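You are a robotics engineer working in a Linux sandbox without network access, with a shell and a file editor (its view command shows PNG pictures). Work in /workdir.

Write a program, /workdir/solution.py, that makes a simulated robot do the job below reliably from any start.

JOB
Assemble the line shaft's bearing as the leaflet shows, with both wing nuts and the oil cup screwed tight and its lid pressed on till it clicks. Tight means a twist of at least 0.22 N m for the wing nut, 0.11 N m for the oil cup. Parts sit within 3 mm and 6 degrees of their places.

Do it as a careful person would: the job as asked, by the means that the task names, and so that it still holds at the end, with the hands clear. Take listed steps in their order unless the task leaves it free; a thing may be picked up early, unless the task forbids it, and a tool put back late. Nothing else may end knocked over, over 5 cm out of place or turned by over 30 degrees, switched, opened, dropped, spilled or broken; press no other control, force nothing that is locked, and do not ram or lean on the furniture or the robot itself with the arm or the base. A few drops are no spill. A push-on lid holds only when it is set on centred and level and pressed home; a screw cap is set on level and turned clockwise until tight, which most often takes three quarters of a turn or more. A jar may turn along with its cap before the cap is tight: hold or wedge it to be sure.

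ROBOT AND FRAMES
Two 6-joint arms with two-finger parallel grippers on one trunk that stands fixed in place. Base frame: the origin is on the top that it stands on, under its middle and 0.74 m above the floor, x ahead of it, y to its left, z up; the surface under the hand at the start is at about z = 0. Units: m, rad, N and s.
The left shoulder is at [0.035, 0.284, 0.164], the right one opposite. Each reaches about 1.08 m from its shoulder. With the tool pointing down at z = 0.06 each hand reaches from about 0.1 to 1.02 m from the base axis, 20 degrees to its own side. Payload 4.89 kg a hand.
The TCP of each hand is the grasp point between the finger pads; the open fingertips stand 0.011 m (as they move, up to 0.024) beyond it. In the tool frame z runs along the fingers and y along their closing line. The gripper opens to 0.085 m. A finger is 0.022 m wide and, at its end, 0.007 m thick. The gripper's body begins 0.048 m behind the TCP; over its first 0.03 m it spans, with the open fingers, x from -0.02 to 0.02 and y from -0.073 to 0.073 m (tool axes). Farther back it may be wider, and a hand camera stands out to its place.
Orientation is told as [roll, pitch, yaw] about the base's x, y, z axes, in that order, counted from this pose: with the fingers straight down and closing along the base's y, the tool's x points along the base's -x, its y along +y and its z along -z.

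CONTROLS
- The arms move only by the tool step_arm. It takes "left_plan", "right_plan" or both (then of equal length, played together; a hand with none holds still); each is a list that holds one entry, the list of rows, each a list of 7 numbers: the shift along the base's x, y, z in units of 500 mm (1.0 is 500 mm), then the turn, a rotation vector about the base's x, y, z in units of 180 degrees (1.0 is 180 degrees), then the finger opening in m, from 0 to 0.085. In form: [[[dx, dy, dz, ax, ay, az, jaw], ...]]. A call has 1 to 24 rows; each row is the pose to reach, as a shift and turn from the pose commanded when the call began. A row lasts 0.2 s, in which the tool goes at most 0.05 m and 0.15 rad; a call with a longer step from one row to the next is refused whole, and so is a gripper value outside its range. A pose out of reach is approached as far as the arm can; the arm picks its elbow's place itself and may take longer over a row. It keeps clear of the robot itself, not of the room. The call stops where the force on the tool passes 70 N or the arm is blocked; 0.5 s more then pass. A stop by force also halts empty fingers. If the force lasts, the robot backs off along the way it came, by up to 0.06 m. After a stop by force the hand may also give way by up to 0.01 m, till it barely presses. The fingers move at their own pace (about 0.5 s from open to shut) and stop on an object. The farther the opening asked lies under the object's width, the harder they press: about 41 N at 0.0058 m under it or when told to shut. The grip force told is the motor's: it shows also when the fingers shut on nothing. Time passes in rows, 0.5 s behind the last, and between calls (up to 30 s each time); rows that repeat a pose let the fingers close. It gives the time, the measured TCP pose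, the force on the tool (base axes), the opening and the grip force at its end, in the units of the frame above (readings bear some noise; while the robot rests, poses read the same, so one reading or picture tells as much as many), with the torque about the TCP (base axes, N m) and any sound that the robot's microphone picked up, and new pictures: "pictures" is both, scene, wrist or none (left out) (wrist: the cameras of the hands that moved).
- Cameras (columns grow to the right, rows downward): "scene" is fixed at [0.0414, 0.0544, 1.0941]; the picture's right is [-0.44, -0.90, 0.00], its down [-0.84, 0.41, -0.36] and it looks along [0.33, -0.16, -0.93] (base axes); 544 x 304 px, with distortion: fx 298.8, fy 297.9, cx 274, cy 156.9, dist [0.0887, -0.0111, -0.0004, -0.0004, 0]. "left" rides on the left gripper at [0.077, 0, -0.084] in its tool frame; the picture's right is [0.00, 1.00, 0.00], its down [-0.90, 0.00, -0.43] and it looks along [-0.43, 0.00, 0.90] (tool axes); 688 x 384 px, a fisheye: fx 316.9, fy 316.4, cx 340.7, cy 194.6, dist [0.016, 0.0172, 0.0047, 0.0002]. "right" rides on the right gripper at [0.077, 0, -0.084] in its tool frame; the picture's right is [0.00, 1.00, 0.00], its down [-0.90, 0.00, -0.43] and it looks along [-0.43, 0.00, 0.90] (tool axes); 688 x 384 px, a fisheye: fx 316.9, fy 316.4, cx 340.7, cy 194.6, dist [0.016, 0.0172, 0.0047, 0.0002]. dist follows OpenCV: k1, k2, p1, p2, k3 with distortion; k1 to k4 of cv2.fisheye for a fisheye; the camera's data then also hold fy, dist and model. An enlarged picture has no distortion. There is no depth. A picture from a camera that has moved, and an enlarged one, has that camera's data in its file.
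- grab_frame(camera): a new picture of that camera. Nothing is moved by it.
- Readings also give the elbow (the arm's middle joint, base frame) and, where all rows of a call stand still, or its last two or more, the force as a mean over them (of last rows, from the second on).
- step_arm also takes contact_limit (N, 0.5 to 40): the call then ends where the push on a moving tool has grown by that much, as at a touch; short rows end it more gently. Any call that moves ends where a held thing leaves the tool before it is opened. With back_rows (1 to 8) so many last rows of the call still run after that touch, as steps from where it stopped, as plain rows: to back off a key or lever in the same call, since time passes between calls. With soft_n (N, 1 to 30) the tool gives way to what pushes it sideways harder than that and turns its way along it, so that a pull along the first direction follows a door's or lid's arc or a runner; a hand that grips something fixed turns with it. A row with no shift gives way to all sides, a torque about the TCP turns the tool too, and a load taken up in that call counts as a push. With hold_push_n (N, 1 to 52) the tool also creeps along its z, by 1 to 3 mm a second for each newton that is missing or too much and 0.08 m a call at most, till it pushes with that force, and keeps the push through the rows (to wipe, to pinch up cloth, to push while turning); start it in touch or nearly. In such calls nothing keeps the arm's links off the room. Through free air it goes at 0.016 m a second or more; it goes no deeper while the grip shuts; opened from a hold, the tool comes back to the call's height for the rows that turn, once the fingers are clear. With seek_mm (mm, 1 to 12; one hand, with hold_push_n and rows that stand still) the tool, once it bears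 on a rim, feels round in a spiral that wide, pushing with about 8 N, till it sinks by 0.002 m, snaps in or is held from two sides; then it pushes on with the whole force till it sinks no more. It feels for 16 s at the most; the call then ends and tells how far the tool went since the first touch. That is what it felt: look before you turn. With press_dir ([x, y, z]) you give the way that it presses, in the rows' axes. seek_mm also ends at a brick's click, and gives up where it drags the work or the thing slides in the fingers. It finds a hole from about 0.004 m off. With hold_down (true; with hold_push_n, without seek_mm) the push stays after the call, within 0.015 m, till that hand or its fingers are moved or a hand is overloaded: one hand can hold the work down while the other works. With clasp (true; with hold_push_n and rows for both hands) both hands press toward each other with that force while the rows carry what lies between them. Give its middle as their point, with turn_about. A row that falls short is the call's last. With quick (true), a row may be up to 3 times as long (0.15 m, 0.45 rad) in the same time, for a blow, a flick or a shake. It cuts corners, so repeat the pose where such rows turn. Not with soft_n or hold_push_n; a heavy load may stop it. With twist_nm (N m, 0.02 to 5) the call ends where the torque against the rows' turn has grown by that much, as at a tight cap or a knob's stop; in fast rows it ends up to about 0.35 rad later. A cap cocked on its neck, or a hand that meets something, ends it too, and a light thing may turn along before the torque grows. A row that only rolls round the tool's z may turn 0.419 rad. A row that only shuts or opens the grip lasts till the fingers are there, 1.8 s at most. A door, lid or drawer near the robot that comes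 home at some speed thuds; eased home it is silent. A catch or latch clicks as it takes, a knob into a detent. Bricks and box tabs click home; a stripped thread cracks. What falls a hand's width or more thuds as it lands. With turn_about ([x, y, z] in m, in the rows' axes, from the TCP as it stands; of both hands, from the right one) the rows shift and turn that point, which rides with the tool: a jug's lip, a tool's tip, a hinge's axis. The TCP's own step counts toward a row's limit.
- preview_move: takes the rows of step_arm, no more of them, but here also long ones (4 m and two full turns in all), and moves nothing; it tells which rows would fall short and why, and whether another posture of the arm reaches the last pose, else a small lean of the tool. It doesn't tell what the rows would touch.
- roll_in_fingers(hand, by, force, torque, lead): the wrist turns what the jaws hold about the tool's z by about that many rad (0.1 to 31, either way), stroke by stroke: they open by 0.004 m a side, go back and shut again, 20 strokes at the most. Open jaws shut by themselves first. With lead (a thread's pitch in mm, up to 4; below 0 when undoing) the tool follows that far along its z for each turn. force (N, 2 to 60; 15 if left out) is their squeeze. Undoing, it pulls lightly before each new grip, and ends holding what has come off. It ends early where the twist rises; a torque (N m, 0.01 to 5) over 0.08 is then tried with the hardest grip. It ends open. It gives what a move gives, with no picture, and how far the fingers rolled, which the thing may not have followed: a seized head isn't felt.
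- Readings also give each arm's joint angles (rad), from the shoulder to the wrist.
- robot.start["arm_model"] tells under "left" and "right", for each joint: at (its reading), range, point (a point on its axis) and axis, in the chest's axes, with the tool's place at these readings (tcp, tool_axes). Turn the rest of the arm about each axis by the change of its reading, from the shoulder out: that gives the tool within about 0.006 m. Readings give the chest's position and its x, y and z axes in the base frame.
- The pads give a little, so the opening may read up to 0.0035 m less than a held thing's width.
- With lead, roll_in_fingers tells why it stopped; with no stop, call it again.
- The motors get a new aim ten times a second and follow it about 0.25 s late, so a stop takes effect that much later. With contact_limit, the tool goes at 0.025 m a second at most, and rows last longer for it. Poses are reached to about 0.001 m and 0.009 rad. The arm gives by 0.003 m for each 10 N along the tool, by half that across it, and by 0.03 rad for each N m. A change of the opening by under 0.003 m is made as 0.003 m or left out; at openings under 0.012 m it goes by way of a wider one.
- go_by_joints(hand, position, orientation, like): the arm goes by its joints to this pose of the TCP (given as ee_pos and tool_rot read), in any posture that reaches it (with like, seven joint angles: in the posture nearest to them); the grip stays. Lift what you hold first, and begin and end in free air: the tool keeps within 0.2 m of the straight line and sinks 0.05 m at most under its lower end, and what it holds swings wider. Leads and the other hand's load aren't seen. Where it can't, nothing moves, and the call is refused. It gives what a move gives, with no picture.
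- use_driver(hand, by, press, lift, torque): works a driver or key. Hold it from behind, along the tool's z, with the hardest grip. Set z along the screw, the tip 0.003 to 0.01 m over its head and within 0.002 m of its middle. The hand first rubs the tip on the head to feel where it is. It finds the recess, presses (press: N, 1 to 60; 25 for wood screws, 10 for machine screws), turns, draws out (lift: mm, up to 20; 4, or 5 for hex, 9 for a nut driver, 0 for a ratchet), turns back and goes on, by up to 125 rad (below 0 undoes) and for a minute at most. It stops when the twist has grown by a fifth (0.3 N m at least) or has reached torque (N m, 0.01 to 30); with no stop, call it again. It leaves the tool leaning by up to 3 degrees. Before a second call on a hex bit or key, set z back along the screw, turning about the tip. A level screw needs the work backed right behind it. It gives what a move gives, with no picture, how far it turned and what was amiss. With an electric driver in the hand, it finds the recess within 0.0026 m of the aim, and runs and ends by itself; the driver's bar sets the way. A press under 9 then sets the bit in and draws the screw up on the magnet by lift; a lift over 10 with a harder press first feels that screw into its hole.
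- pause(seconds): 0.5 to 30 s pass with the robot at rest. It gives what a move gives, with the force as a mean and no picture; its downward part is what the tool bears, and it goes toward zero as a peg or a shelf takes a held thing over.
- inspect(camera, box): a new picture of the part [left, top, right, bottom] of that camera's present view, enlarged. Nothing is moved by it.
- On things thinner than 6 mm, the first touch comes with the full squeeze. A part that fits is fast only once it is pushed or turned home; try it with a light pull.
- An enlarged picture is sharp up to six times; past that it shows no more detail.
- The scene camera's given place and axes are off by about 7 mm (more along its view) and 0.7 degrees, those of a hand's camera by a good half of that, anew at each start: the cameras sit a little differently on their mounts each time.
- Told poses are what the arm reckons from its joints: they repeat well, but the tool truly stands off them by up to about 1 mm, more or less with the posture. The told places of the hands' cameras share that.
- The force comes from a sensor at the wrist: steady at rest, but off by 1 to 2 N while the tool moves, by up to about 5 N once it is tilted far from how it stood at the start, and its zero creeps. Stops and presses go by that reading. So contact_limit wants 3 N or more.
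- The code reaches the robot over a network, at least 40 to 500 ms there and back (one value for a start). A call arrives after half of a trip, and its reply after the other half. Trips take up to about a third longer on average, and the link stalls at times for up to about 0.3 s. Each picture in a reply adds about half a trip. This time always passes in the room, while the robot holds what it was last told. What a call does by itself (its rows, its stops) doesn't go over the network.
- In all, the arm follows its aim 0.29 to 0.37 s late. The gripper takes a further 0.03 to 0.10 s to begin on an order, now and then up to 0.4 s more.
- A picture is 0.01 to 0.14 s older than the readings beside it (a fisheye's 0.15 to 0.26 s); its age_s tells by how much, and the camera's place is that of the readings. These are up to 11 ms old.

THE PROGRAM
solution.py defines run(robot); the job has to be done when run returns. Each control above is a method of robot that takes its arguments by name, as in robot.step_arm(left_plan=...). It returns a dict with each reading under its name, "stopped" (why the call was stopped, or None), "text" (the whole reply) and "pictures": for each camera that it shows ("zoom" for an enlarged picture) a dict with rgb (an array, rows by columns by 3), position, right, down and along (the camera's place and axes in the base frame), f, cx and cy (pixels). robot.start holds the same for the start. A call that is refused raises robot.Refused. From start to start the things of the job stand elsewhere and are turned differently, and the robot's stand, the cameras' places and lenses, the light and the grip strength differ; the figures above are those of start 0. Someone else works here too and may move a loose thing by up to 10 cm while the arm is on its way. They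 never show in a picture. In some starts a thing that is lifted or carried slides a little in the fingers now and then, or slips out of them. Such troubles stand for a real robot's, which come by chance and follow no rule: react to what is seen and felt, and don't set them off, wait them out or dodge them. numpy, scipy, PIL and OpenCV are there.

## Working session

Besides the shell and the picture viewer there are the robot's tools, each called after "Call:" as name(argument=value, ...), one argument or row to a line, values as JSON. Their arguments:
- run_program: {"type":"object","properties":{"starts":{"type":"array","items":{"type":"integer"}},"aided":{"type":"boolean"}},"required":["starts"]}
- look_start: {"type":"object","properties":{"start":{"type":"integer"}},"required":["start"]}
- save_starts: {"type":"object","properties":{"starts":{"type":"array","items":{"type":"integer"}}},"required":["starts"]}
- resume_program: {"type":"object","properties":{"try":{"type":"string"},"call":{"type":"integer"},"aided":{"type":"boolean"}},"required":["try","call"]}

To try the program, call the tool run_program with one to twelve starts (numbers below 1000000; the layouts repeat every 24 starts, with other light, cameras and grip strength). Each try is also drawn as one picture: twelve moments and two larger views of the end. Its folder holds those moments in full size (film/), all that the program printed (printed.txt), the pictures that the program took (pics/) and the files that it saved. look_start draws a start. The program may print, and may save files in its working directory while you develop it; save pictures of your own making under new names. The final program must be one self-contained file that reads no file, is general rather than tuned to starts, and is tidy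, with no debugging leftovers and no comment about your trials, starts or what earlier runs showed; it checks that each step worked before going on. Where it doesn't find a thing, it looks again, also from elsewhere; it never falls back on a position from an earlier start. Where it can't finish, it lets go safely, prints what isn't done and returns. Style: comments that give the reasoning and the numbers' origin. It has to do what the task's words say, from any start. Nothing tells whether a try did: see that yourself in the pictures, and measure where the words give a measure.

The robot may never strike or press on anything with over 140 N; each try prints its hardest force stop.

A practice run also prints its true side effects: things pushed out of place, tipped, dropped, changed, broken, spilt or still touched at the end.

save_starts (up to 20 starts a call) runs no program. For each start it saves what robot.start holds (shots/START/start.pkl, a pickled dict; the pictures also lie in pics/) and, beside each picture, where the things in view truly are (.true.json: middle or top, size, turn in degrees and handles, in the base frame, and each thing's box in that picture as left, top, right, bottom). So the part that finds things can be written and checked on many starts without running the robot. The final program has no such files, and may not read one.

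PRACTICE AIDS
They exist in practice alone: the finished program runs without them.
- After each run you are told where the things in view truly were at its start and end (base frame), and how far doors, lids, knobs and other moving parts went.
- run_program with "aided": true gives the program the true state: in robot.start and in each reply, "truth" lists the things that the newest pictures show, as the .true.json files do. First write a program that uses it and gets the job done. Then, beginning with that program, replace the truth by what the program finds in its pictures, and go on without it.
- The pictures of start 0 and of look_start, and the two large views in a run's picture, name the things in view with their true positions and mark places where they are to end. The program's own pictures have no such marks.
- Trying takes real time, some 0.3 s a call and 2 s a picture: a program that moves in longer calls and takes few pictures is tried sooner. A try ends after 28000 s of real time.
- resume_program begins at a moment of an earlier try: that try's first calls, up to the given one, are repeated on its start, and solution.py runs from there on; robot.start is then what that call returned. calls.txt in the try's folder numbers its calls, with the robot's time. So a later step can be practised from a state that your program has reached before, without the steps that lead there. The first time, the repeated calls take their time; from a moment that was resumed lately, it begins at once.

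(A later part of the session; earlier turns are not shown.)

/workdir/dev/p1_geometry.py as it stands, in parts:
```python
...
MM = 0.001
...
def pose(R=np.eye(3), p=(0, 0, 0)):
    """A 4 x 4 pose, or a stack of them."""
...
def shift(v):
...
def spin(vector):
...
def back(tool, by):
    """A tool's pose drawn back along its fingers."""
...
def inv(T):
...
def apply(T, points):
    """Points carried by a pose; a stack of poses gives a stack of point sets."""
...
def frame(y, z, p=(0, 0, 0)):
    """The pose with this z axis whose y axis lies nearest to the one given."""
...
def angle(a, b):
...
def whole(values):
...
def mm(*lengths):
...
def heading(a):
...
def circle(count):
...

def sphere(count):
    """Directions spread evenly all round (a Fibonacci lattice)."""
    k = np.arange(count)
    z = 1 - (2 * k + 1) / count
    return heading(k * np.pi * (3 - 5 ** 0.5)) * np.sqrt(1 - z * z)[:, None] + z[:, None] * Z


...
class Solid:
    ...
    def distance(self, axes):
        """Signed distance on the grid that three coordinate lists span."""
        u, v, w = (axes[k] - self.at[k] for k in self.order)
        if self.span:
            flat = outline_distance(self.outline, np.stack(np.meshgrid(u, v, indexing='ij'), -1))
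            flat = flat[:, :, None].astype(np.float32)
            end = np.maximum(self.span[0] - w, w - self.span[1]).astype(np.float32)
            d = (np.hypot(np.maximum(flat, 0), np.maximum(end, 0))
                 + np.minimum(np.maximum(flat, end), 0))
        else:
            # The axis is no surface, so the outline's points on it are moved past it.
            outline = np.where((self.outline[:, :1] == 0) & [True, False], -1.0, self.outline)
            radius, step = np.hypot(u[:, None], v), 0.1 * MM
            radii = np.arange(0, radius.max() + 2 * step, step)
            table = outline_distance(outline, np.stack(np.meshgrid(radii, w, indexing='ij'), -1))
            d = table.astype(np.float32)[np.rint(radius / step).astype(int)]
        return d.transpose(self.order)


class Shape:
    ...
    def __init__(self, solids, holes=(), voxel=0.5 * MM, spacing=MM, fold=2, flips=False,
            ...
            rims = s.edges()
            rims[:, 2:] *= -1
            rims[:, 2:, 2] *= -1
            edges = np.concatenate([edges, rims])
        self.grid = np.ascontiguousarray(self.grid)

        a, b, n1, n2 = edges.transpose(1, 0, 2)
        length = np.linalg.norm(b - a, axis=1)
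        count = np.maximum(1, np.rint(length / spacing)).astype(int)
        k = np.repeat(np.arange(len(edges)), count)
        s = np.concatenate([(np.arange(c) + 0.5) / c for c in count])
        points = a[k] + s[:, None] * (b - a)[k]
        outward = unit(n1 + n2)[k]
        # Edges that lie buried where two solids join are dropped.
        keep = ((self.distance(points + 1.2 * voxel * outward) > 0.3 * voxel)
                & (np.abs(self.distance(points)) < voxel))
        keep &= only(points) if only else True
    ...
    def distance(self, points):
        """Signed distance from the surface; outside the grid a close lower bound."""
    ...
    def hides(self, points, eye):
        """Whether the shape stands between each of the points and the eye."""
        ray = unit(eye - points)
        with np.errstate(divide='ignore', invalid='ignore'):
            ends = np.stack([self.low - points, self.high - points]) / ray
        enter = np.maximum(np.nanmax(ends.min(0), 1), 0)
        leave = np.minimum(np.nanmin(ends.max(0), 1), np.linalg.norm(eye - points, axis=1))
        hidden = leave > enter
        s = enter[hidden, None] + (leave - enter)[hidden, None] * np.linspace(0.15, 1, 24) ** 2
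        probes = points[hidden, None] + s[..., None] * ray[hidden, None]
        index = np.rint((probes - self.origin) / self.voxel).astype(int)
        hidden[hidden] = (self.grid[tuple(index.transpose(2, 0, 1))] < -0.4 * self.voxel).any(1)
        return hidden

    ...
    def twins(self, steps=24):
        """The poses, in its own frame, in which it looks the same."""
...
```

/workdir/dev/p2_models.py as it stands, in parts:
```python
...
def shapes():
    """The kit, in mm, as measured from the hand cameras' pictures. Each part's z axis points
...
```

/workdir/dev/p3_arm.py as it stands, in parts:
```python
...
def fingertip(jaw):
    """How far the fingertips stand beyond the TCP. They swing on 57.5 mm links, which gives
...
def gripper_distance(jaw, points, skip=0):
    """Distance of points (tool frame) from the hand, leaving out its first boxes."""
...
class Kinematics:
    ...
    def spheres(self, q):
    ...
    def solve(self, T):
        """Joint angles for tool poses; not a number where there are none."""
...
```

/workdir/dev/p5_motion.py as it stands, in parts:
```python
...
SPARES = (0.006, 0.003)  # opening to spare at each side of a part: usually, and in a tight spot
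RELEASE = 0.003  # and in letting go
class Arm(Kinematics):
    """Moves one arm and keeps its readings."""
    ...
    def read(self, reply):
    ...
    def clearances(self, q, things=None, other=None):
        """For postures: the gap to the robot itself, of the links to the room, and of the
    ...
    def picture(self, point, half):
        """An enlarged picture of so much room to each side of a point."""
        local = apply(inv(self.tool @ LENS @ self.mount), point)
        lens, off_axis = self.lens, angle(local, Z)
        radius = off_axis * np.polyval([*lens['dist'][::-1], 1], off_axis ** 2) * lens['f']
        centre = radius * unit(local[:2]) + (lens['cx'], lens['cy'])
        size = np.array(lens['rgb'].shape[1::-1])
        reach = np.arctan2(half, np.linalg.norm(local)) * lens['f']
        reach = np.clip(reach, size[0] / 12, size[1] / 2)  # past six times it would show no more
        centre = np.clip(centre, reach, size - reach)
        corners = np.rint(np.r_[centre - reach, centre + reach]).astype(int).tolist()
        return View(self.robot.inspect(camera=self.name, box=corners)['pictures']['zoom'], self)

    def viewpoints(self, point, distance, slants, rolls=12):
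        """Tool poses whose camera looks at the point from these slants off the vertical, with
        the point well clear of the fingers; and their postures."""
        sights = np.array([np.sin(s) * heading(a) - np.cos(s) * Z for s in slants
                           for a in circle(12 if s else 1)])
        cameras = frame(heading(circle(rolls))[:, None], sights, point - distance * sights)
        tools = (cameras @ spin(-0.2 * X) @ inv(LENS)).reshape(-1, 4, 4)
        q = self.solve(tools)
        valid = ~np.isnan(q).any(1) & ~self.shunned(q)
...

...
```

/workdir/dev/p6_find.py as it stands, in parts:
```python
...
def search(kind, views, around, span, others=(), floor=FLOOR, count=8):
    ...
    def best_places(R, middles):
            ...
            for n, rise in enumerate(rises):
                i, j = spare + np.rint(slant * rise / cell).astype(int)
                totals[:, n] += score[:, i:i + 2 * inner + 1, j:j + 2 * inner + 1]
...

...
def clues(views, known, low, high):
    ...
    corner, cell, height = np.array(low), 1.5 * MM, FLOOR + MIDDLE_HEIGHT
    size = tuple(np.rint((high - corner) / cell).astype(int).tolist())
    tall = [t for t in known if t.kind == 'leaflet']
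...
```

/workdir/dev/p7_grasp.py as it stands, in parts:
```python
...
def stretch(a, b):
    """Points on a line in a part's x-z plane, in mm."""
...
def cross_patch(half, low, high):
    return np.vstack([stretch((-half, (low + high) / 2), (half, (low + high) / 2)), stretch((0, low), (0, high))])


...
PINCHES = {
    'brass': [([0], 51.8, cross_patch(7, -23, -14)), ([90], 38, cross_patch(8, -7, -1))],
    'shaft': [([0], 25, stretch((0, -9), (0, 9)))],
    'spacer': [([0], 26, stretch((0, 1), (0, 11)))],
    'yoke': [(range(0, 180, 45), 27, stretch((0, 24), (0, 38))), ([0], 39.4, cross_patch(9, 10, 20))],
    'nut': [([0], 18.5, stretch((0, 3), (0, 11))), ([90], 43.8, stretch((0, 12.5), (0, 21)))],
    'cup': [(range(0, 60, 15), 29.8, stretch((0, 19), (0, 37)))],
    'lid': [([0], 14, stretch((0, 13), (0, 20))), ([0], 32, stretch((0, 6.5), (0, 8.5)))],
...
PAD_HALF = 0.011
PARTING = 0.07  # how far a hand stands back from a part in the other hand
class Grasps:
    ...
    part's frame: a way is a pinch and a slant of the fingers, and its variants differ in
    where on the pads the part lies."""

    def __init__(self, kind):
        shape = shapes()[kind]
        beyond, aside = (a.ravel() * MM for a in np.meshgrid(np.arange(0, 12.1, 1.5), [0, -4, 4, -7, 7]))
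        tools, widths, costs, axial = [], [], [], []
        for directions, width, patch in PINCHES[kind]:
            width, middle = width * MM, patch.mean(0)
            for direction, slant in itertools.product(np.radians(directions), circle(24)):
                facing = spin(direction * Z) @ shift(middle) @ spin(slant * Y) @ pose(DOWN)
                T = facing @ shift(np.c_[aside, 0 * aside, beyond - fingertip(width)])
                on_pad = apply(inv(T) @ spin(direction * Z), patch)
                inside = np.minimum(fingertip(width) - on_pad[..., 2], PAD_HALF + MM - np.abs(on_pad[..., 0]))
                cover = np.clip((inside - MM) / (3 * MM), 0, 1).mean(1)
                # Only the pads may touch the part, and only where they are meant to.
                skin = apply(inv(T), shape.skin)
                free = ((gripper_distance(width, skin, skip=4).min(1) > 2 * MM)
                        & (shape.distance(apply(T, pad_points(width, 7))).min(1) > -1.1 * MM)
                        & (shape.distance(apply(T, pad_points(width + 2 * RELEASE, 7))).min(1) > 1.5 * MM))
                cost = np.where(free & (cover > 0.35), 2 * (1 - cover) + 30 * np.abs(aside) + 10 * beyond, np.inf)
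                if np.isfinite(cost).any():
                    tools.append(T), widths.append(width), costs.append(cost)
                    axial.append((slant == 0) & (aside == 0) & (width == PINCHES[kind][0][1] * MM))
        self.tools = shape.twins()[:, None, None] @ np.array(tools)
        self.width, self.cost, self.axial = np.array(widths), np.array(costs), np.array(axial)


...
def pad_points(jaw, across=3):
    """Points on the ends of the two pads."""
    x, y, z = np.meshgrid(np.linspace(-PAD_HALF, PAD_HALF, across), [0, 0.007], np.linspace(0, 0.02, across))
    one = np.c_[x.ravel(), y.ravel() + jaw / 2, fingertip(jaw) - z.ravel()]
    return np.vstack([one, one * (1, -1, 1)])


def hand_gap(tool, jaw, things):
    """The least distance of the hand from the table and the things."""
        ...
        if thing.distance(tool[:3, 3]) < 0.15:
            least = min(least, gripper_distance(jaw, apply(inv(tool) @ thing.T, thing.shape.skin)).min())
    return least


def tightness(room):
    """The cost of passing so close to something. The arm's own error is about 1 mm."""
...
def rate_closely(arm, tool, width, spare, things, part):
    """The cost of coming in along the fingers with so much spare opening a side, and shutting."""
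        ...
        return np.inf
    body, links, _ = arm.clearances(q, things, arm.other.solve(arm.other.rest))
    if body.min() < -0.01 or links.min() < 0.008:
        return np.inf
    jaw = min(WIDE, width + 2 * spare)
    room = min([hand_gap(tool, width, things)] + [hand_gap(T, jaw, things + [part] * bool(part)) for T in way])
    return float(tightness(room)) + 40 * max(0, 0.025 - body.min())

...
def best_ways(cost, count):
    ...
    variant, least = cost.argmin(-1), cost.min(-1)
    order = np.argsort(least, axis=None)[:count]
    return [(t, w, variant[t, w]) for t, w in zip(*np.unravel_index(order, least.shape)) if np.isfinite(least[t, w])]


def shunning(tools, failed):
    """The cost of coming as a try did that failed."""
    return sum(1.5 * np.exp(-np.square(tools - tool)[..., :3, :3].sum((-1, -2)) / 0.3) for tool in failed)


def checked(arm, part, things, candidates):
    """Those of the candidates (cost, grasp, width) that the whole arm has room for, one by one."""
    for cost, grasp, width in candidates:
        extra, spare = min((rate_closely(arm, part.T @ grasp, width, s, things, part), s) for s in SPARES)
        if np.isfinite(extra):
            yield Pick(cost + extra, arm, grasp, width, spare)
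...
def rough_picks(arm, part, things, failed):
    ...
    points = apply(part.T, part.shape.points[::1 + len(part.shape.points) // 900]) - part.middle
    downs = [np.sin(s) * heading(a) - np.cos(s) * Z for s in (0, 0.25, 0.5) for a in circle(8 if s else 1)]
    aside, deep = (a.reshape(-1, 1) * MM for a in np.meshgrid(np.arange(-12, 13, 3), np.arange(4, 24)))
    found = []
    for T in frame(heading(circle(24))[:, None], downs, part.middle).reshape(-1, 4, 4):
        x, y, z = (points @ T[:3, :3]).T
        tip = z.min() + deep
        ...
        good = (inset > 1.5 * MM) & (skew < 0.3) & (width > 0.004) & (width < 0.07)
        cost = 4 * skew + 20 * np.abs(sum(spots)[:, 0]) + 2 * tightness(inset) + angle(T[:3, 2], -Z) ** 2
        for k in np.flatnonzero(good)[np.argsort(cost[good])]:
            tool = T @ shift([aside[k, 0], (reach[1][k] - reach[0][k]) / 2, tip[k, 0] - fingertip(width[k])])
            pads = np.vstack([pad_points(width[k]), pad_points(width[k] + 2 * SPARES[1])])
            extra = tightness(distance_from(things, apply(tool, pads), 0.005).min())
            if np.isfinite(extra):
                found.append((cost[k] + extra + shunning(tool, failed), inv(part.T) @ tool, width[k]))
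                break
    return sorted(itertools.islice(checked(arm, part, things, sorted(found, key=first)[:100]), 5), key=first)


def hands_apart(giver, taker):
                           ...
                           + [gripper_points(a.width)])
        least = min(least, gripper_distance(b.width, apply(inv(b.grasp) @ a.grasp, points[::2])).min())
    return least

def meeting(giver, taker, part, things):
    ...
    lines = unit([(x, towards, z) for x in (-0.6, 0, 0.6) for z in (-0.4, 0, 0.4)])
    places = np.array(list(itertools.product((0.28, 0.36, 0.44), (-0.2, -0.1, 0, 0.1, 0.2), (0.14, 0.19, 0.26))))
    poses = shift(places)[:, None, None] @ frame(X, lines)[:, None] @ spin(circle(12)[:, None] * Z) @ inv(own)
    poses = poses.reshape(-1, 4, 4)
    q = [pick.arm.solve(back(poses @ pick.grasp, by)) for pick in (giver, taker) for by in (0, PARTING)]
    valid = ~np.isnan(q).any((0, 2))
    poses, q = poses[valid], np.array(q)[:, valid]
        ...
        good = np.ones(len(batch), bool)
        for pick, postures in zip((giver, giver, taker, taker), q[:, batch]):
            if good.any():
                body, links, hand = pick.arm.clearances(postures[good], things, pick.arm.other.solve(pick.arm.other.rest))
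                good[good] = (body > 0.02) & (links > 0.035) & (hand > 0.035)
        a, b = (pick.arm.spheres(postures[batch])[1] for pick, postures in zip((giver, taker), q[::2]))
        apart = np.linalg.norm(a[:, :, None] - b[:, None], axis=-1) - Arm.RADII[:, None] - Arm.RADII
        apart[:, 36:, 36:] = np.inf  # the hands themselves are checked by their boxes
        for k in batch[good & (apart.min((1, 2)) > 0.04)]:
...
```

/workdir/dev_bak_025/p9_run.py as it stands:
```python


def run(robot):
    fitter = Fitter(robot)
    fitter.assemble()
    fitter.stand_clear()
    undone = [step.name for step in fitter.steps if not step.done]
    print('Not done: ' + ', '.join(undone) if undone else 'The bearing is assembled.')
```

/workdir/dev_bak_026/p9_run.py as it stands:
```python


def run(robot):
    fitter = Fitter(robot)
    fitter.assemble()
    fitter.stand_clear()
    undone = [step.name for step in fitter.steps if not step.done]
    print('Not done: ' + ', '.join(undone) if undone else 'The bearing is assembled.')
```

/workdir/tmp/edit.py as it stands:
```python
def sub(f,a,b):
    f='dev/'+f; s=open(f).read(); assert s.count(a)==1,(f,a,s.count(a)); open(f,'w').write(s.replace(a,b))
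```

```bash
cd /workdir; cat -n dev/p8_*.py | sed -n 421,840p; cat dev/p9_run.py
```

```text
   421	        if not -0.0045 < arm.width - pick.width < 0.003 or arm.width < 0.002:
   422	            arm.set_jaw(max(arm.width, pick.width) + 2 * pick.spare)
   423	            arm.withdraw()
   424	            raise Trouble(f'the fingers did not shut on the {part.kind} as they should')
   425	        arm.held, arm.grip, arm.span = part, inv(pick.grasp), pick.width
   426	
   427	    def pick_up(self, pick, part, views):
   428	        arm, before = pick.arm, part.T
   429	        arm.other.park()
   430	        self.tried.append(part.T @ pick.grasp)
   431	        arm.jaw = WIDE
   432	        arm.travel(back(part.T @ pick.grasp, STAND_OFF))
   433	        arm.pause(SETTLE)
   434	        # A last look, in case it was moved meanwhile.
   435	        view = arm.picture(part.middle, part.shape.radius + 0.015)
   436	        if self.confirm(part.kind, part.T, view, MM, self.others(part)) < FAIR:
   437	            raise Trouble(f'the {part.kind} has moved')
   438	        fit([part], views + [view], [1.5 * MM, 1.2 * MM, MM], self.others(part))
   439	        self.take(pick, part, shift(part.middle - apply(before, part.shape.middle)) @ before @ pick.grasp)
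   440	        self.lift(arm)
   441	
   442	    def lift(self, arm):
   443	        """Raise the part straight up, clear of what is round it."""
   444	        part = arm.held
   445	        left = arm.feel_to(shift(0.04 * Z) @ arm.aim, 0.005, 14)  # the heaviest, the shaft, weighs 5 N
   446	        arm.check_load()
   447	        if left > 0.03:
   448	            arm.let_go()
   449	            raise Trouble(f'the {part.kind} is held fast')
   450	
   451	    def hand_over(self, giver, taker, where):
   452	        """Pass the part on. Both cameras measure it from afar, and again from close by."""
   453	        a, b, part = giver.arm, taker.arm, giver.arm.held
   454	        a.travel(where @ giver.grasp)
   455	        b.jaw = WIDE
   456	        b.travel(back(where @ taker.grasp, PARTING))
   457	        for away in (PARTING, 0.03):
   458	            b.line(back(part.T @ taker.grasp, away), 0.01)
   459	            b.pause(SETTLE)
   460	            self.gauge(a, [arm.picture(part.middle, part.shape.radius + 0.015) for arm in (a, b)])
   461	            if hands_apart(giver._replace(grasp=inv(a.grip)), taker) < 0:
   462	                b.withdraw()
   463	                raise Trouble(f'the {part.kind} has slid in the fingers')
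   464	            if away == PARTING:
   465	                a.carry(where @ inv(a.grip))
   466	                b.set_jaw(taker.width + 2 * SPARES[0])
   467	        self.take(taker, part, part.T @ taker.grasp)
   468	        a.let_go(SPARES[0], PARTING)
   469	
   470	    def free_spots(self, arm, part):
   471	        """Places on the table or a board on the arm's side, those with most level room round them first."""
   472	        spots = np.array(list(itertools.product(
   473	            np.arange(0.18, 0.5, 0.02), -arm.side * np.arange(0, 0.45, 0.02), (0, 0.01))))
   474	        radii = np.arange(0, part.shape.radius + 0.035, 0.005)
   475	        rings = spots[:, None, None] + radii[:, None, None] * heading(circle(32)) + 0.006 * Z
   476	        level = (np.abs(distance_from(self.others(part), rings) - 0.006) < 0.002).all(-1)
   477	        room = np.cumprod(level, axis=1).mean(1)
   478	        return spots[np.argsort(np.linalg.norm(spots - (0.33, -0.27 * arm.side, 0), axis=1) - 2 * room)]
   479	
   480	    def put_down(self, arm, tip=0.0):
   481	        """Lay what the hand holds on a free, flat spot; tipped over by so much, if asked."""
   482	        part, things = arm.held, self.others(arm.held)
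   483	        if distance_from(things, apply(part.T, part.shape.skin)).min() < 0.01:
   484	            self.lift(arm)
   485	        arm.other.park()
   486	        attitudes = ([DOWN @ turn(tip * Y)] * bool(tip) + [arm.aim[:3, :3]] * bool(angle(arm.aim[:3, 2], -Z) < 1.0)
   487	                     + [DOWN])
   488	        for R, spot, yaw in itertools.product(attitudes, self.free_spots(arm, part)[:30],
   489	                                              (0, 0.8, -0.8, 1.6, -1.6, 2.4, -2.4, 3.1)):
   490	            tool = pose(turn(yaw * Z) @ R)
   491	            low = apply(tool, np.vstack([apply(arm.grip, part.shape.skin), pad_points(arm.span)]))[:, 2].min()
   492	            tool[:3, 3] = spot - np.r_[apply(tool @ arm.grip, part.shape.middle)[:2], low]
   493	            if rate_closely(arm, shift(0.003 * Z) @ tool, arm.span, SPARES[0], things, None) < 0.5:
   494	                arm.travel(shift(0.03 * Z) @ tool)
   495	                arm.line(shift(-0.002 * Z) @ tool, 0.003, contact_limit=5)
   496	                arm.let_go(SPARES[0])
   497	                return
   498	        raise Trouble(f'there is no free spot for the {part.kind}')
   499	
   500	    def fetch(self, step, part, views):
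   501	        """Bring the part into a hand, held so that it can be mounted. Gives that arm."""
   502	        plan = self.plan(step, part)
   503	        if not plan:
   504	            near = self.nearest_arm(part)
   505	            for pick in (rough_picks(near, part, self.others(part), self.tried)
   506	                         or rough_picks(near.other, part, self.others(part), self.tried))[:1]:
   507	                self.pick_up(pick, part, views)
   508	                # If another place did not help, it is tipped over, either way in turn.
   509	                self.put_down(pick.arm, (0, 0.9, -0.9)[self.moved % 3])
   510	                self.moved += 1
   511	            raise Trouble(f'the {part.kind} lay where it could not be taken for mounting')
   512	        pick, taker, where = plan
   513	        self.pick_up(pick, part, views)
   514	        if taker:
   515	            self.hand_over(pick, taker, where)
   516	        return (taker or pick).arm
   517	
   518	
   519	# ------------------------------------------------------------------- mounting
   520	
   521	PITCH = 1.5 * MM  # of the studs and the cup, from the turns that they take to go down
   522	ATTEMPTS = 20  # for each step
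   523	
   524	
   525	class Fitter(Handler):
   526	    """Mounts the parts."""
   527	
   528	    def watch(self, arm, point, half):
   529	        """A picture by the other arm, from the side that the working hand's camera can't see."""
   530	        part, own = arm.held, unit(apply(arm.tool, LENS[:3, 3]) - point)
   531	        skin = apply(part.T, part.shape.skin[::4])
   532	
   533	        def cost(tools):
   534	            eyes = apply(tools, LENS[:3, 3])
   535	            hidden = [hands_hide([(arm.tool, arm.width)], eye, skin).mean() for eye in eyes]
   536	            return 1.5 * np.abs(unit(eyes - point) @ own) + 2 * np.array(hidden)
   537	
   538	        arm.other.jaw = WIDE
   539	        return arm.other.look(point, half, 0.25, (0.8, 1.0, 1.2), cost)
   540	
   541	    def line_up(self, arm, step):
   542	        """Hold the part just over its place. Each camera sees part and place in one picture,
   543	        so the arms' own errors drop out."""
   544	        part = arm.held
   545	        tool = self.placing(arm, step, part, arm.grip, arm.span)[1]
   546	        if tool is None:
   547	            raise Trouble(f'the {step.name} can not be set in as it is held')
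   548	        twin = inv(step.above(step.short)) @ tool @ arm.grip
   549	        # The first look is from above the whole assembly, in case that was moved meanwhile.
   550	        top = max(apply(t.T, t.shape.skin)[:, 2].max() for t in self.assembly())
   551	        height = max(step.hover, top - apply(step.target, part.shape.skin)[:, 2].min()) + 0.008
   552	        arm.other.park()
   553	        arm.travel(step.above(height) @ twin @ inv(arm.grip))
   554	        for n in range(4):
   555	            place = apply(step.target, part.shape.middle)
   556	            point = (part.middle + place) / 2
   557	            half = max(part.shape.radius + 0.015, 0.04) + np.linalg.norm(point - place)
   558	            if n:
   559	                arm.pause(SETTLE)
   560	            views = [arm.other.picture(point, half) if n else self.watch(arm, point, half),
   561	                     arm.picture(point, half)]
   562	            self.gauge(arm, views, step.on.part)
   563	            if step.on is self.base:
   564	                self.ride_along()
   565	            tool = step.above(step.hover) @ twin @ inv(arm.grip)
   566	            if np.isnan(arm.solve(tool)).any() or hand_gap(tool, arm.span, self.others(part)) < 0:
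   567	                raise Trouble(f'the {part.kind} has slid in the fingers')
   568	            off, tilt = gap(part.T, tool @ arm.grip)
   569	            # The aim is moved by what is missing, as the arm stands a little off its aim.
   570	            arm.carry(tool @ inv(arm.tool) @ arm.aim, 0.01)
   571	            if off < MM and tilt < 0.025:
   572	                return
   573	
   574	    def lower(self, arm, step):
   575	        """Take the part straight down to where the first grip ends, feeling round if it
   576	        catches on a rim. Gives how far above that it stays."""
   577	        part = arm.held
   578	
   579	        def above():
   580	            arm.check_load()
   581	            return step.misfit(part)[1] - step.short
   582	
   583	        arm.feel_to(shift(-(above() + 1.5 * MM) * Z) @ arm.aim, 0.002)
   584	        if above() > 2 * MM:
   585	            arm.follow([arm.aim] * 5, hold_push_n=8, seek_mm=3, press_dir=[0, 0, -1])
   586	        return above()
   587	
   588	    def set_in(self, arm, step):
   589	        """Mount a part that only has to be laid in its place."""
   590	        # Guided by seat or stud, it may sink the last millimetres by itself.
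   591	        if self.lower(arm, step) > 0.005:
   592	            arm.carry(shift(step.hover * Z) @ arm.aim, 0.005)
   593	            raise Trouble(f'the {step.name} does not go in')
   594	        step.part = arm.held
   595	        arm.let_go()
   596	
   597	    def stroke(self, arm, axis, by, twist, step):
   598	        """Turn clockwise along the thread, in rows of 'step'. Gives whether the twist rose."""
   599	        reply = arm.follow(screwed(arm.aim, axis, by * shares(by / step), PITCH), twist_nm=twist)
   600	        return 'torque' in reply['stopped']
   601	
   602	    def start_thread(self, arm, step):
   603	        """Set a screwed part on, give it half a turn and try it with a light pull."""
   604	        part = arm.held
   605	        self.lower(arm, step)
   606	        arm.other.park()
   607	        arm.line(shift(-0.7 * MM * Z) @ arm.aim)  # about 2 N on the thread
   608	        self.stroke(arm, part.T[:3, 3], np.pi, TIGHT[step.kind], 0.2)
   609	        arm.check_load()
   610	        seated, aim = part.T, arm.aim
   611	        arm.line(shift(0.006 * Z) @ arm.aim, 0.001, contact_limit=4)
   612	        if part.T[2, 3] > seated[2, 3] + 0.003:
   613	            arm.carry(shift(step.hover * Z) @ arm.aim, 0.005)
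   614	            raise Trouble(f'the thread of the {step.name} does not take')
   615	        arm.line(aim)
   616	        step.part = part
   617	        arm.let_go()
   618	
   619	    def tighten(self, arm, axis, zero, goal):
   620	        """Turn on in small steps till the twist, read at rest, passes the goal. Gives the
   621	        highest reading."""
   622	        highest = 0.0
   623	        for _ in range(20):
   624	            arm.follow([screwed(arm.aim, axis, 0.025)] * 4)
   625	            highest = max(highest, arm.torque[2] - zero)
   626	            if highest > goal:
   627	                break
   628	        return highest
   629	
   630	    def over_screw(self, arm, step, reach):
   631	        """Bring the hand over a screwed part. Gives the point on its axis, and the tool's pose
   632	        at the start of a stroke once the part is home, with the fingertips 'reach' above its foot."""
   633	        axis = np.r_[step.part.T[:2, 3], step.target[2, 3]]
   634	        cost, start = self.wound_up(arm, pose(DOWN, axis + (reach + fingertip(arm.jaw)) * Z), axis,
   635	                                    self.things)
   636	        if cost == np.inf:
   637	            raise Trouble(f'the wrist has no room to turn the {step.name}')
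   638	        arm.other.park()
   639	        arm.travel(shift((step.short + 0.03) * Z) @ start)
   640	        return axis, start
   641	
   642	    def swing_back(self, arm, T, lead=0.0):
   643	        """Roll the wrist back to a pose, or to 'lead' clockwise of it, and settle there."""
   644	        by = arm.rolled(T) - lead
   645	        T = screwed(T, T[:3, 3], lead)
   646	        arm.follow(screwed(T, T[:3, 3], by * np.r_[1, 1 - shares(abs(by) / 0.35)]))
   647	        arm.arrive(T)
   648	
   649	    def screw_nut(self, arm, step):
   650	        """Run a wing nut down and tighten it. The pads would slip on it, so the fingers stay
   651	        open round its hub and push the wings like a fork, half a turn at a stroke."""
   652	        nut, lift = step.part, shift(0.024 * Z)
   653	        arm.jaw = FORK
   654	        # The fingertips reach to 6 mm above the nut's foot; its wings are 25 mm high.
   655	        axis, start = self.over_screw(arm, step, 0.006)
   656	        height = max(0.0, step.misfit(nut)[1])
   657	        wings = np.arctan2(start[1, 0], start[0, 0]) - np.arctan2(nut.T[1, 0], nut.T[0, 0])
   658	        for _ in range(int(2 * step.short / PITCH) + 10):
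   659	            # The fork comes down where the wings are, or up to 0.3 rad ahead of them.
   660	            lead = max(0.0, (wings + 0.3) % np.pi - 0.3)
   661	            down = screwed(shift(height * Z) @ start, axis, lead)
   662	            self.swing_back(arm, lift @ shift(height * Z) @ start, lead)
   663	            if arm.feel_to(down, 0.004, 5) > 0.004:  # it came down on them
   664	                arm.line(lift @ down)
   665	                wings += 0.8
   666	                continue
   667	            zero, twist = arm.torque[2], 0.0
   668	            # A stop takes effect late, so the last strokes are slow.
   669	            if self.stroke(arm, axis, np.pi + SLACK - lead, 0.15, 0.15 if height > 0.0025 else 0.06):
   670	                # Twice the asked twist covers the sensor's noise.
   671	                twist = self.tighten(arm, axis, zero, 2 * TIGHT['nut'])
   672	            wings = arm.rolled(start) - SLACK
   673	            height = max(0.0, height - max(0.0, wings - lead) * PITCH / (2 * np.pi))
   674	            arm.line(screwed(arm.aim, axis, -0.3))
   675	            arm.line(lift @ arm.aim)
   676	            if twist > 2 * TIGHT['nut']:
   677	                return
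   678	        raise Trouble(f'the {step.name} does not get tight')
   679	
   680	    def screw_cup(self, arm, step):
   681	        """Screw the oil cup in by its wall, half a turn at a grip."""
   682	        width = 0.03
   683	        arm.jaw = width + 2 * SPARES[0]
   684	        axis, start = self.over_screw(arm, step, 0.021)
   685	        height, twist = max(0.0, step.misfit(step.part)[1]), 0.0
   686	        if arm.feel_to(shift(height * Z) @ start, 0.004, 5) > 0.003:
   687	            arm.withdraw()
   688	            raise Trouble('the fingers do not pass the oil cup')
   689	        for _ in range(int(2 * step.short / PITCH) + 8):
   690	            self.swing_back(arm, shift(height * Z) @ start)
   691	            arm.pause(0.5)
   692	            zero, before, twist = arm.torque[2], twist, 0.0
   693	            arm.set_jaw(width - FIRM)
   694	            if arm.width < width - 0.005:
   695	                break
   696	            if self.stroke(arm, axis, np.pi, 0.08, 0.15 if height > 0.0015 else 0.08):
   697	                twist = self.tighten(arm, axis, zero, 2 * TIGHT['cup'])
   698	            height = max(0.0, height - arm.rolled(start) * PITCH / (2 * np.pi))
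   699	            arm.set_jaw(width + 2 * SPARES[0])
   700	            # A weak grip may slip short of twice the asked twist; then two grips have to agree.
   701	            if twist > 2 * TIGHT['cup'] or min(twist, before) > 1.5 * TIGHT['cup']:
   702	                arm.withdraw()
   703	                return
   704	        arm.set_jaw(width + 2 * SPARES[0])
   705	        arm.withdraw()
   706	        raise Trouble('the oil cup does not get tight')
   707	
   708	    def press_lid(self, arm, step):
   709	        """Press the lid on with the shut fingertips on its knob, harder each time, till it clicks."""
   710	        arm.jaw = 0.0
   711	        knob = np.r_[step.part.T[:2, 3], step.target[2, 3] + 0.023 + fingertip(0)]
   712	        tool = screwed(self.wound_up(arm, pose(DOWN, knob), knob, self.things)[1], knob, SWEEP / 2)
   713	        arm.other.park()
   714	        arm.travel(shift(0.025 * Z) @ tool)
   715	        arm.arrive(shift((step.short + 0.008) * Z) @ tool)
   716	        arm.line(tool, 0.002, contact_limit=5)
   717	        for push in (18, 28, 38):
   718	            arm.follow([arm.aim] * 10, hold_push_n=push)
   719	            if self.clicked():
   720	                break
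   721	        arm.withdraw()
   722	        if not self.clicked():
   723	            raise Trouble('the lid does not click')
   724	
   725	    def clicked(self):
   726	        return any(word in sound for arm in self.arms for sound in arm.heard for word in ('click', 'snap'))
   727	
   728	    def bother(self, step, part):
   729	        """Of two like parts, one that has fallen on the assembly comes first; else the one that
   730	        needs less turning over, is seen more clearly and has been tried less."""
   731	        fallen = self.base.part.distance(part.middle) < 0.015 + part.shape.radius / 2
   732	        turned = 0 if part.shape.flips else angle(part.T[:3, 2], step.target[:3, 2])
   733	        return turned - 4 * fallen - 3 * part.match + 0.5 * self.doubt(part.middle)
   734	
   735	    def put_on(self, step, afresh):
   736	        """Find a part for the step and set it on its place. One that lies there already is
   737	        left there, unless it is to be set on afresh. Gives the arm that is to go on with it."""
   738	        if self.loose(step.kind) and not self.stale:
   739	            self.glance(self.nearest_arm(self.loose(step.kind)[0]))
   740	        if self.stale or not self.loose(step.kind):
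   741	            self.survey(step.kind)
   742	        if not self.loose(step.kind):
   743	            raise Trouble(f'no {step.kind} is found')
   744	        part = min(self.loose(step.kind), key=lambda t: self.bother(step, t))
   745	        views = self.examine(part)
   746	        if step.begun(part) and not afresh:
   747	            step.part = part
   748	            return self.handiest(step)
   749	        arm = self.fetch(step, part, views)
   750	        if len(self.sought) > 1:
   751	            self.recheck(arm.other)
   752	        self.line_up(arm, step)
   753	        for each in self.arms:
   754	            each.heard.clear()
   755	        (self.start_thread if step.kind in TIGHT else self.set_in)(arm, step)
   756	        return arm
   757	
   758	    def handiest(self, step):
   759	        """The arm that has most room to work on the step's place from above."""
   760	        axis = step.target[:3, 3]
   761	        return min(self.arms, key=lambda arm: self.wound_up(arm, pose(DOWN, axis + 0.04 * Z), axis, self.things)[0])
   762	
   763	    def mount(self, step):
   764	        """Do a step, or go on with one that was begun, and see that it is done."""
   765	        afresh = False
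   766	        if step.part:
   767	            if self.stale:
   768	                self.survey(step.kind)
   769	            arm = self.handiest(step)
   770	            self.inspect(arm, step)
   771	            screwed_down = step.kind in TIGHT and step.misfit(step.part)[1] < step.short - PITCH
   772	            if not (screwed_down or step.home(step.part)):
   773	                step.part, afresh = None, True
   774	        if not step.part:
   775	            arm = self.put_on(step, afresh)
   776	        finish = {'nut': self.screw_nut, 'cup': self.screw_cup, 'lid': self.press_lid}.get(step.kind)
   777	        if finish:
   778	            finish(arm, step)
   779	        self.approve(arm, step)
   780	
   781	    def approve(self, arm, step):
   782	        """A step counts as done only once its part is seen to be home."""
   783	        step.done = False
   784	        self.inspect(arm, step)
   785	        if not step.home(step.part):
   786	            raise Trouble(f'the {step.name} does not sit right')
   787	        step.part.leeway, step.done = SEATED, True
   788	        self.ride_along()
   789	
   790	    def recheck(self, arm):
   791	        """Brasses and shaft lie loose till the yoke is on, so a mishap may have knocked the uppermost."""
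   792	        stack = [s for s in self.steps if s.done and s.kind in ('brass', 'shaft', 'yoke')]
   793	        if stack and stack[-1].kind != 'yoke':
   794	            self.approve(arm, stack[-1])
   795	
   796	    def empty_hands(self):
   797	        for arm in self.arms:
   798	            with contextlib.suppress(Trouble):
   799	                arm.check_load()
   800	            if arm.held:
   801	                self.put_down(arm)
   802	
   803	    def undone(self):
   804	        return [step for step in self.steps if not step.done]
   805	
   806	    def rise(self):
   807	        """Before anything is known, the hands rise above the leaflet's 0.27 m and draw back."""
   808	        for arm in self.arms:
   809	            x, y, z = arm.tool[:3, 3]
   810	            arm.line(pose(DOWN, (min(x, 0.45), y, max(z, 0.34))))
   811	
   812	    def assemble(self):
   813	        """Keep at the first step that isn't done, each time from what is seen anew."""
   814	        attempts, step = collections.Counter(), None
   815	        while self.undone() and attempts[self.undone()[0]] < ATTEMPTS:
   816	            if step is not self.undone()[0]:
   817	                step, self.tried, self.sought, self.moved = self.undone()[0], [], [], 0
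   818	            attempts[step] += 1
   819	            self.stale |= attempts[step] % 4 == 0  # after a few failures nothing counts as known
   820	            try:
   821	                self.empty_hands()
   822	                self.mount(step)
   823	            except Trouble as trouble:
   824	                print(f'{step.name}: {trouble}')
   825	
   826	    def stand_clear(self):
   827	        """End with both hands empty and away from the work."""
   828	        with contextlib.suppress(Trouble):
   829	            self.empty_hands()
   830	        for arm in self.arms:
   831	            with contextlib.suppress(Trouble):
   832	                if arm.held:  # there was no way to a free spot, so it is set down where it is
   833	                    arm.line(shift(-arm.tool[2, 3] * Z) @ arm.aim, 0.005, contact_limit=5)
   834	                    arm.let_go()
   835	                arm.jaw = WIDE
   836	                arm.park()


def run(robot):
    fitter = Fitter(robot)
    fitter.rise()
    fitter.assemble()
    fitter.stand_clear()
    undone = ', '.join(step.name for step in fitter.undone())
    print(f'Not done: {undone}.' if undone else 'The bearing is assembled.')
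```

```bash
cd /workdir; cat > tmp/t7.py <<'EOF'
exec(open('tmp/edit.py').read())
sub('p1_geometry.py','table.astype(np.float32)[np.rint(radius / step).astype(int)]','table.astype(np.float32)[whole(radius / step)]')
sub('p1_geometry.py','np.maximum(1, np.rint(length / spacing)).astype(int)','np.maximum(1, whole(length / spacing))')
sub('p1_geometry.py','np.rint((probes - self.origin) / self.voxel).astype(int)','whole((probes - self.origin) / self.voxel)')
sub('p5_motion.py','np.rint(np.r_[centre - reach, centre + reach]).astype(int).tolist()','whole(np.r_[centre - reach, centre + reach]).tolist()')
sub('p6_find.py','np.rint(slant * rise / cell).astype(int)','whole(slant * rise / cell)')
sub('p6_find.py','np.rint((high - corner) / cell).astype(int).tolist()','whole((high - corner) / cell).tolist()')
f='p7_grasp.py'
sub(f,'''    return np.vstack([stretch((-half, (low + high) / 2), (half, (low + high) / 2)), stretch((0, low), (0, high))])
''','''    middle = (low + high) / 2
    return np.vstack([stretch((-half, middle), (half, middle)), stretch((0, low), (0, high))])
''')
sub(f,'''    'yoke': [(range(0, 180, 45), 27, stretch((0, 24), (0, 38))), ([0], 39.4, cross_patch(9, 10, 20))],
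''','''    'yoke': [(range(0, 180, 45), 27, stretch((0, 24), (0, 38))),
             ([0], 39.4, cross_patch(9, 10, 20))],
''')
sub(f,'''    where on the pads the part lies."""

    def __init__(self, kind):
        shape = shapes()[kind]
        beyond, aside = (a.ravel() * MM for a in np.meshgrid(np.arange(0, 12.1, 1.5), [0, -4, 4, -7, 7]))
        tools, widths, costs, axial = [], [], [], []
        for directions, width, patch in PINCHES[kind]:
            width, middle = width * MM, patch.mean(0)
            for direction, slant in itertools.product(np.radians(directions), circle(24)):
                facing = spin(direction * Z) @ shift(middle) @ spin(slant * Y) @ pose(DOWN)
                T = facing @ shift(np.c_[aside, 0 * aside, beyond - fingertip(width)])
                on_pad = apply(inv(T) @ spin(direction * Z), patch)
                inside = np.minimum(fingertip(width) - on_pad[..., 2], PAD_HALF + MM - np.abs(on_pad[..., 0]))
                cover = np.clip((inside - MM) / (3 * MM), 0, 1).mean(1)
                # Only the pads may touch the part, and only where they are meant to.
                skin = apply(inv(T), shape.skin)
                free = ((gripper_distance(width, skin, skip=4).min(1) > 2 * MM)
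                        & (shape.distance(apply(T, pad_points(width, 7))).min(1) > -1.1 * MM)
                        & (shape.distance(apply(T, pad_points(width + 2 * RELEASE, 7))).min(1) > 1.5 * MM))
                cost = np.where(free & (cover > 0.35), 2 * (1 - cover) + 30 * np.abs(aside) + 10 * beyond, np.inf)
                if np.isfinite(cost).any():
                    tools.append(T), widths.append(width), costs.append(cost)
                    axial.append((slant == 0) & (aside == 0) & (width == PINCHES[kind][0][1] * MM))
        self.tools = shape.twins()[:, None, None] @ np.array(tools)
        self.width, self.cost, self.axial = np.array(widths), np.array(costs), np.array(axial)
''','''    where on the pads the part lies. 'axial' marks the first pinch, made along the part's axis."""

    def __init__(self, kind):
        shape, ways = shapes()[kind], []
        variants = np.meshgrid(np.arange(0, 12.1, 1.5) * MM, mm(0, -4, 4, -7, 7))
        beyond, aside = (a.ravel() for a in variants)
        for n, (directions, width, patch) in enumerate(PINCHES[kind]):
            width, middle = width * MM, patch.mean(0)
            for direction, slant in itertools.product(np.radians(directions), circle(24)):
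                facing = spin(direction * Z) @ shift(middle) @ spin(slant * Y) @ pose(DOWN)
                T = facing @ shift(np.c_[aside, 0 * aside, beyond - fingertip(width)])
                x, _, z = np.moveaxis(apply(inv(T) @ spin(direction * Z), patch), -1, 0)
                inside = np.minimum(fingertip(width) - z, PAD_HALF + MM - np.abs(x))
                cover = np.clip((inside - MM) / (3 * MM), 0, 1).mean(1)
                # Only the pads may touch the part, and only where they are meant to.
                links = gripper_distance(width, apply(inv(T), shape.skin), skip=4).min(1)
                shut, opened = (shape.distance(apply(T, pad_points(jaw, 7))).min(1)
                                for jaw in (width, width + 2 * RELEASE))
                good = (links > 2 * MM) & (shut > -1.1 * MM) & (opened > 1.5 * MM) & (cover > 0.35)
                cost = np.where(good, 2 * (1 - cover) + 30 * np.abs(aside) + 10 * beyond, np.inf)
                if good.any():
                    ways.append((T, width, cost, (n == 0) & (slant == 0) & (aside == 0)))
        tools, self.width, self.cost, self.axial = map(np.array, zip(*ways))
        self.tools = shape.twins()[:, None, None] @ tools
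''')
sub(f,'''    x, y, z = np.meshgrid(np.linspace(-PAD_HALF, PAD_HALF, across), [0, 0.007], np.linspace(0, 0.02, across))
''','''    x, y, z = np.meshgrid(np.linspace(-PAD_HALF, PAD_HALF, across), [0, 0.007],
                          np.linspace(0, 0.02, across))
''')
sub(f,'''            least = min(least, gripper_distance(jaw, apply(inv(tool) @ thing.T, thing.shape.skin)).min())
''','''            least = min(least, gripper_distance(jaw, apply(inv(tool), thing.skin)).min())
''')
sub(f,'arm.clearances(q, things, arm.other.solve(arm.other.rest))','arm.clearances(q, things, arm.other.rest_q)')
sub(f,'''    jaw = min(WIDE, width + 2 * spare)
    room = min([hand_gap(tool, width, things)] + [hand_gap(T, jaw, things + [part] * bool(part)) for T in way])
''','''    jaw, passed = min(WIDE, width + 2 * spare), things + [part] * bool(part)
    room = min(hand_gap(tool, width, things), *(hand_gap(T, jaw, passed) for T in way))
''')
sub(f,'''    order = np.argsort(least, axis=None)[:count]
    return [(t, w, variant[t, w]) for t, w in zip(*np.unravel_index(order, least.shape)) if np.isfinite(least[t, w])]
''','''    order = np.unravel_index(np.argsort(least, axis=None)[:count], least.shape)
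    return [(t, w, variant[t, w]) for t, w in zip(*order) if np.isfinite(least[t, w])]
''')
sub(f,'''    return sum(1.5 * np.exp(-np.square(tools - tool)[..., :3, :3].sum((-1, -2)) / 0.3) for tool in failed)
''','''    return sum(1.5 * np.exp(-np.square(tools - tool)[..., :3, :3].sum((-1, -2)) / 0.3)
               for tool in failed)
''')
sub(f,'''        extra, spare = min((rate_closely(arm, part.T @ grasp, width, s, things, part), s) for s in SPARES)
''','''        extra, spare = min((rate_closely(arm, part.T @ grasp, width, spare, things, part), spare)
                           for spare in SPARES)
''')
sub(f,'''    downs = [np.sin(s) * heading(a) - np.cos(s) * Z for s in (0, 0.25, 0.5) for a in circle(8 if s else 1)]
    aside, deep = (a.reshape(-1, 1) * MM for a in np.meshgrid(np.arange(-12, 13, 3), np.arange(4, 24)))
    found = []
    for T in frame(heading(circle(24))[:, None], downs, part.middle).reshape(-1, 4, 4):
''','''    aside, deep = (a.reshape(-1, 1) * MM for a in np.meshgrid(range(-12, 13, 3), range(4, 24)))
    frames = frame(heading(circle(24))[:, None], downward((0, 0.25, 0.5), 8), part.middle)
    found = []
    for T in frames.reshape(-1, 4, 4):
''')
sub('p1_geometry.py','''def sphere(count):
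''','''def downward(slants, count):
    """Directions at these slants off straight down, so many round about for each."""
    return np.array([np.sin(s) * heading(a) - np.cos(s) * Z
                     for s in slants for a in circle(count if s else 1)])


def sphere(count):
''')
sub('p5_motion.py','''        sights = np.array([np.sin(s) * heading(a) - np.cos(s) * Z for s in slants
                           for a in circle(12 if s else 1)])
''','''        sights = downward(slants, 12)
''')
sub(f,'''        cost = 4 * skew + 20 * np.abs(sum(spots)[:, 0]) + 2 * tightness(inset) + angle(T[:3, 2], -Z) ** 2
        for k in np.flatnonzero(good)[np.argsort(cost[good])]:
            tool = T @ shift([aside[k, 0], (reach[1][k] - reach[0][k]) / 2, tip[k, 0] - fingertip(width[k])])
''','''        cost = (4 * skew + 20 * np.abs(sum(spots)[:, 0]) + 2 * tightness(inset)
                + angle(T[:3, 2], -Z) ** 2)
        for k in np.flatnonzero(good)[np.argsort(cost[good])]:
            across = (reach[1][k] - reach[0][k]) / 2
            tool = T @ shift([aside[k, 0], across, tip[k, 0] - fingertip(width[k])])
''')
sub(f,'''                found.append((cost[k] + extra + shunning(tool, failed), inv(part.T) @ tool, width[k]))
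                break
    return sorted(itertools.islice(checked(arm, part, things, sorted(found, key=first)[:100]), 5), key=first)
''','''                extra += shunning(tool, failed)
                found.append((cost[k] + extra, inv(part.T) @ tool, width[k]))
                break
    possible = checked(arm, part, things, sorted(found, key=first)[:100])
    return sorted(itertools.islice(possible, 5), key=first)
''')
sub(f,'''        least = min(least, gripper_distance(b.width, apply(inv(b.grasp) @ a.grasp, points[::2])).min())
''','''        points = apply(inv(b.grasp) @ a.grasp, points[::2])
        least = min(least, gripper_distance(b.width, points).min())
''')
sub(f,'''    places = np.array(list(itertools.product((0.28, 0.36, 0.44), (-0.2, -0.1, 0, 0.1, 0.2), (0.14, 0.19, 0.26))))
    poses = shift(places)[:, None, None] @ frame(X, lines)[:, None] @ spin(circle(12)[:, None] * Z) @ inv(own)
    poses = poses.reshape(-1, 4, 4)
    q = [pick.arm.solve(back(poses @ pick.grasp, by)) for pick in (giver, taker) for by in (0, PARTING)]
''','''    places = lattice((0.28, 0.36, 0.44), (-0.2, -0.1, 0, 0.1, 0.2), (0.14, 0.19, 0.26))
    rotations = frame(X, lines)[:, None] @ spin(circle(12)[:, None] * Z) @ inv(own)
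    poses = (shift(places)[:, None, None] @ rotations).reshape(-1, 4, 4)
    q = [pick.arm.solve(back(poses @ pick.grasp, by))
         for pick in (giver, taker) for by in (0, PARTING)]
''')
sub('p1_geometry.py','''def downward(slants, count):
''','''def lattice(xs, ys, zs):
    return np.array(list(itertools.product(xs, ys, zs)))


def downward(slants, count):
''')
sub(f,'''        for pick, postures in zip((giver, giver, taker, taker), q[:, batch]):
            if good.any():
                body, links, hand = pick.arm.clearances(postures[good], things, pick.arm.other.solve(pick.arm.other.rest))
                good[good] = (body > 0.02) & (links > 0.035) & (hand > 0.035)
        a, b = (pick.arm.spheres(postures[batch])[1] for pick, postures in zip((giver, taker), q[::2]))
        apart = np.linalg.norm(a[:, :, None] - b[:, None], axis=-1) - Arm.RADII[:, None] - Arm.RADII
''','''        for arm, postures in zip((giver.arm, giver.arm, taker.arm, taker.arm), q[:, batch]):
            if good.any():
                body, links, hand = arm.clearances(postures[good], things, arm.other.rest_q)
                good[good] = (body > 0.02) & (links > 0.035) & (hand > 0.035)
        a, b = giver.arm.spheres(q[0, batch])[1], taker.arm.spheres(q[2, batch])[1]
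        apart = np.linalg.norm(a[:, :, None] - b[:, None], axis=-1) - Arm.RADII[:, None] - Arm.RADII
''')
EOF
python tmp/t7.py; grep -n '.\{101,\}' dev/p[1-7]_*.py
```

```text
(no output)
```

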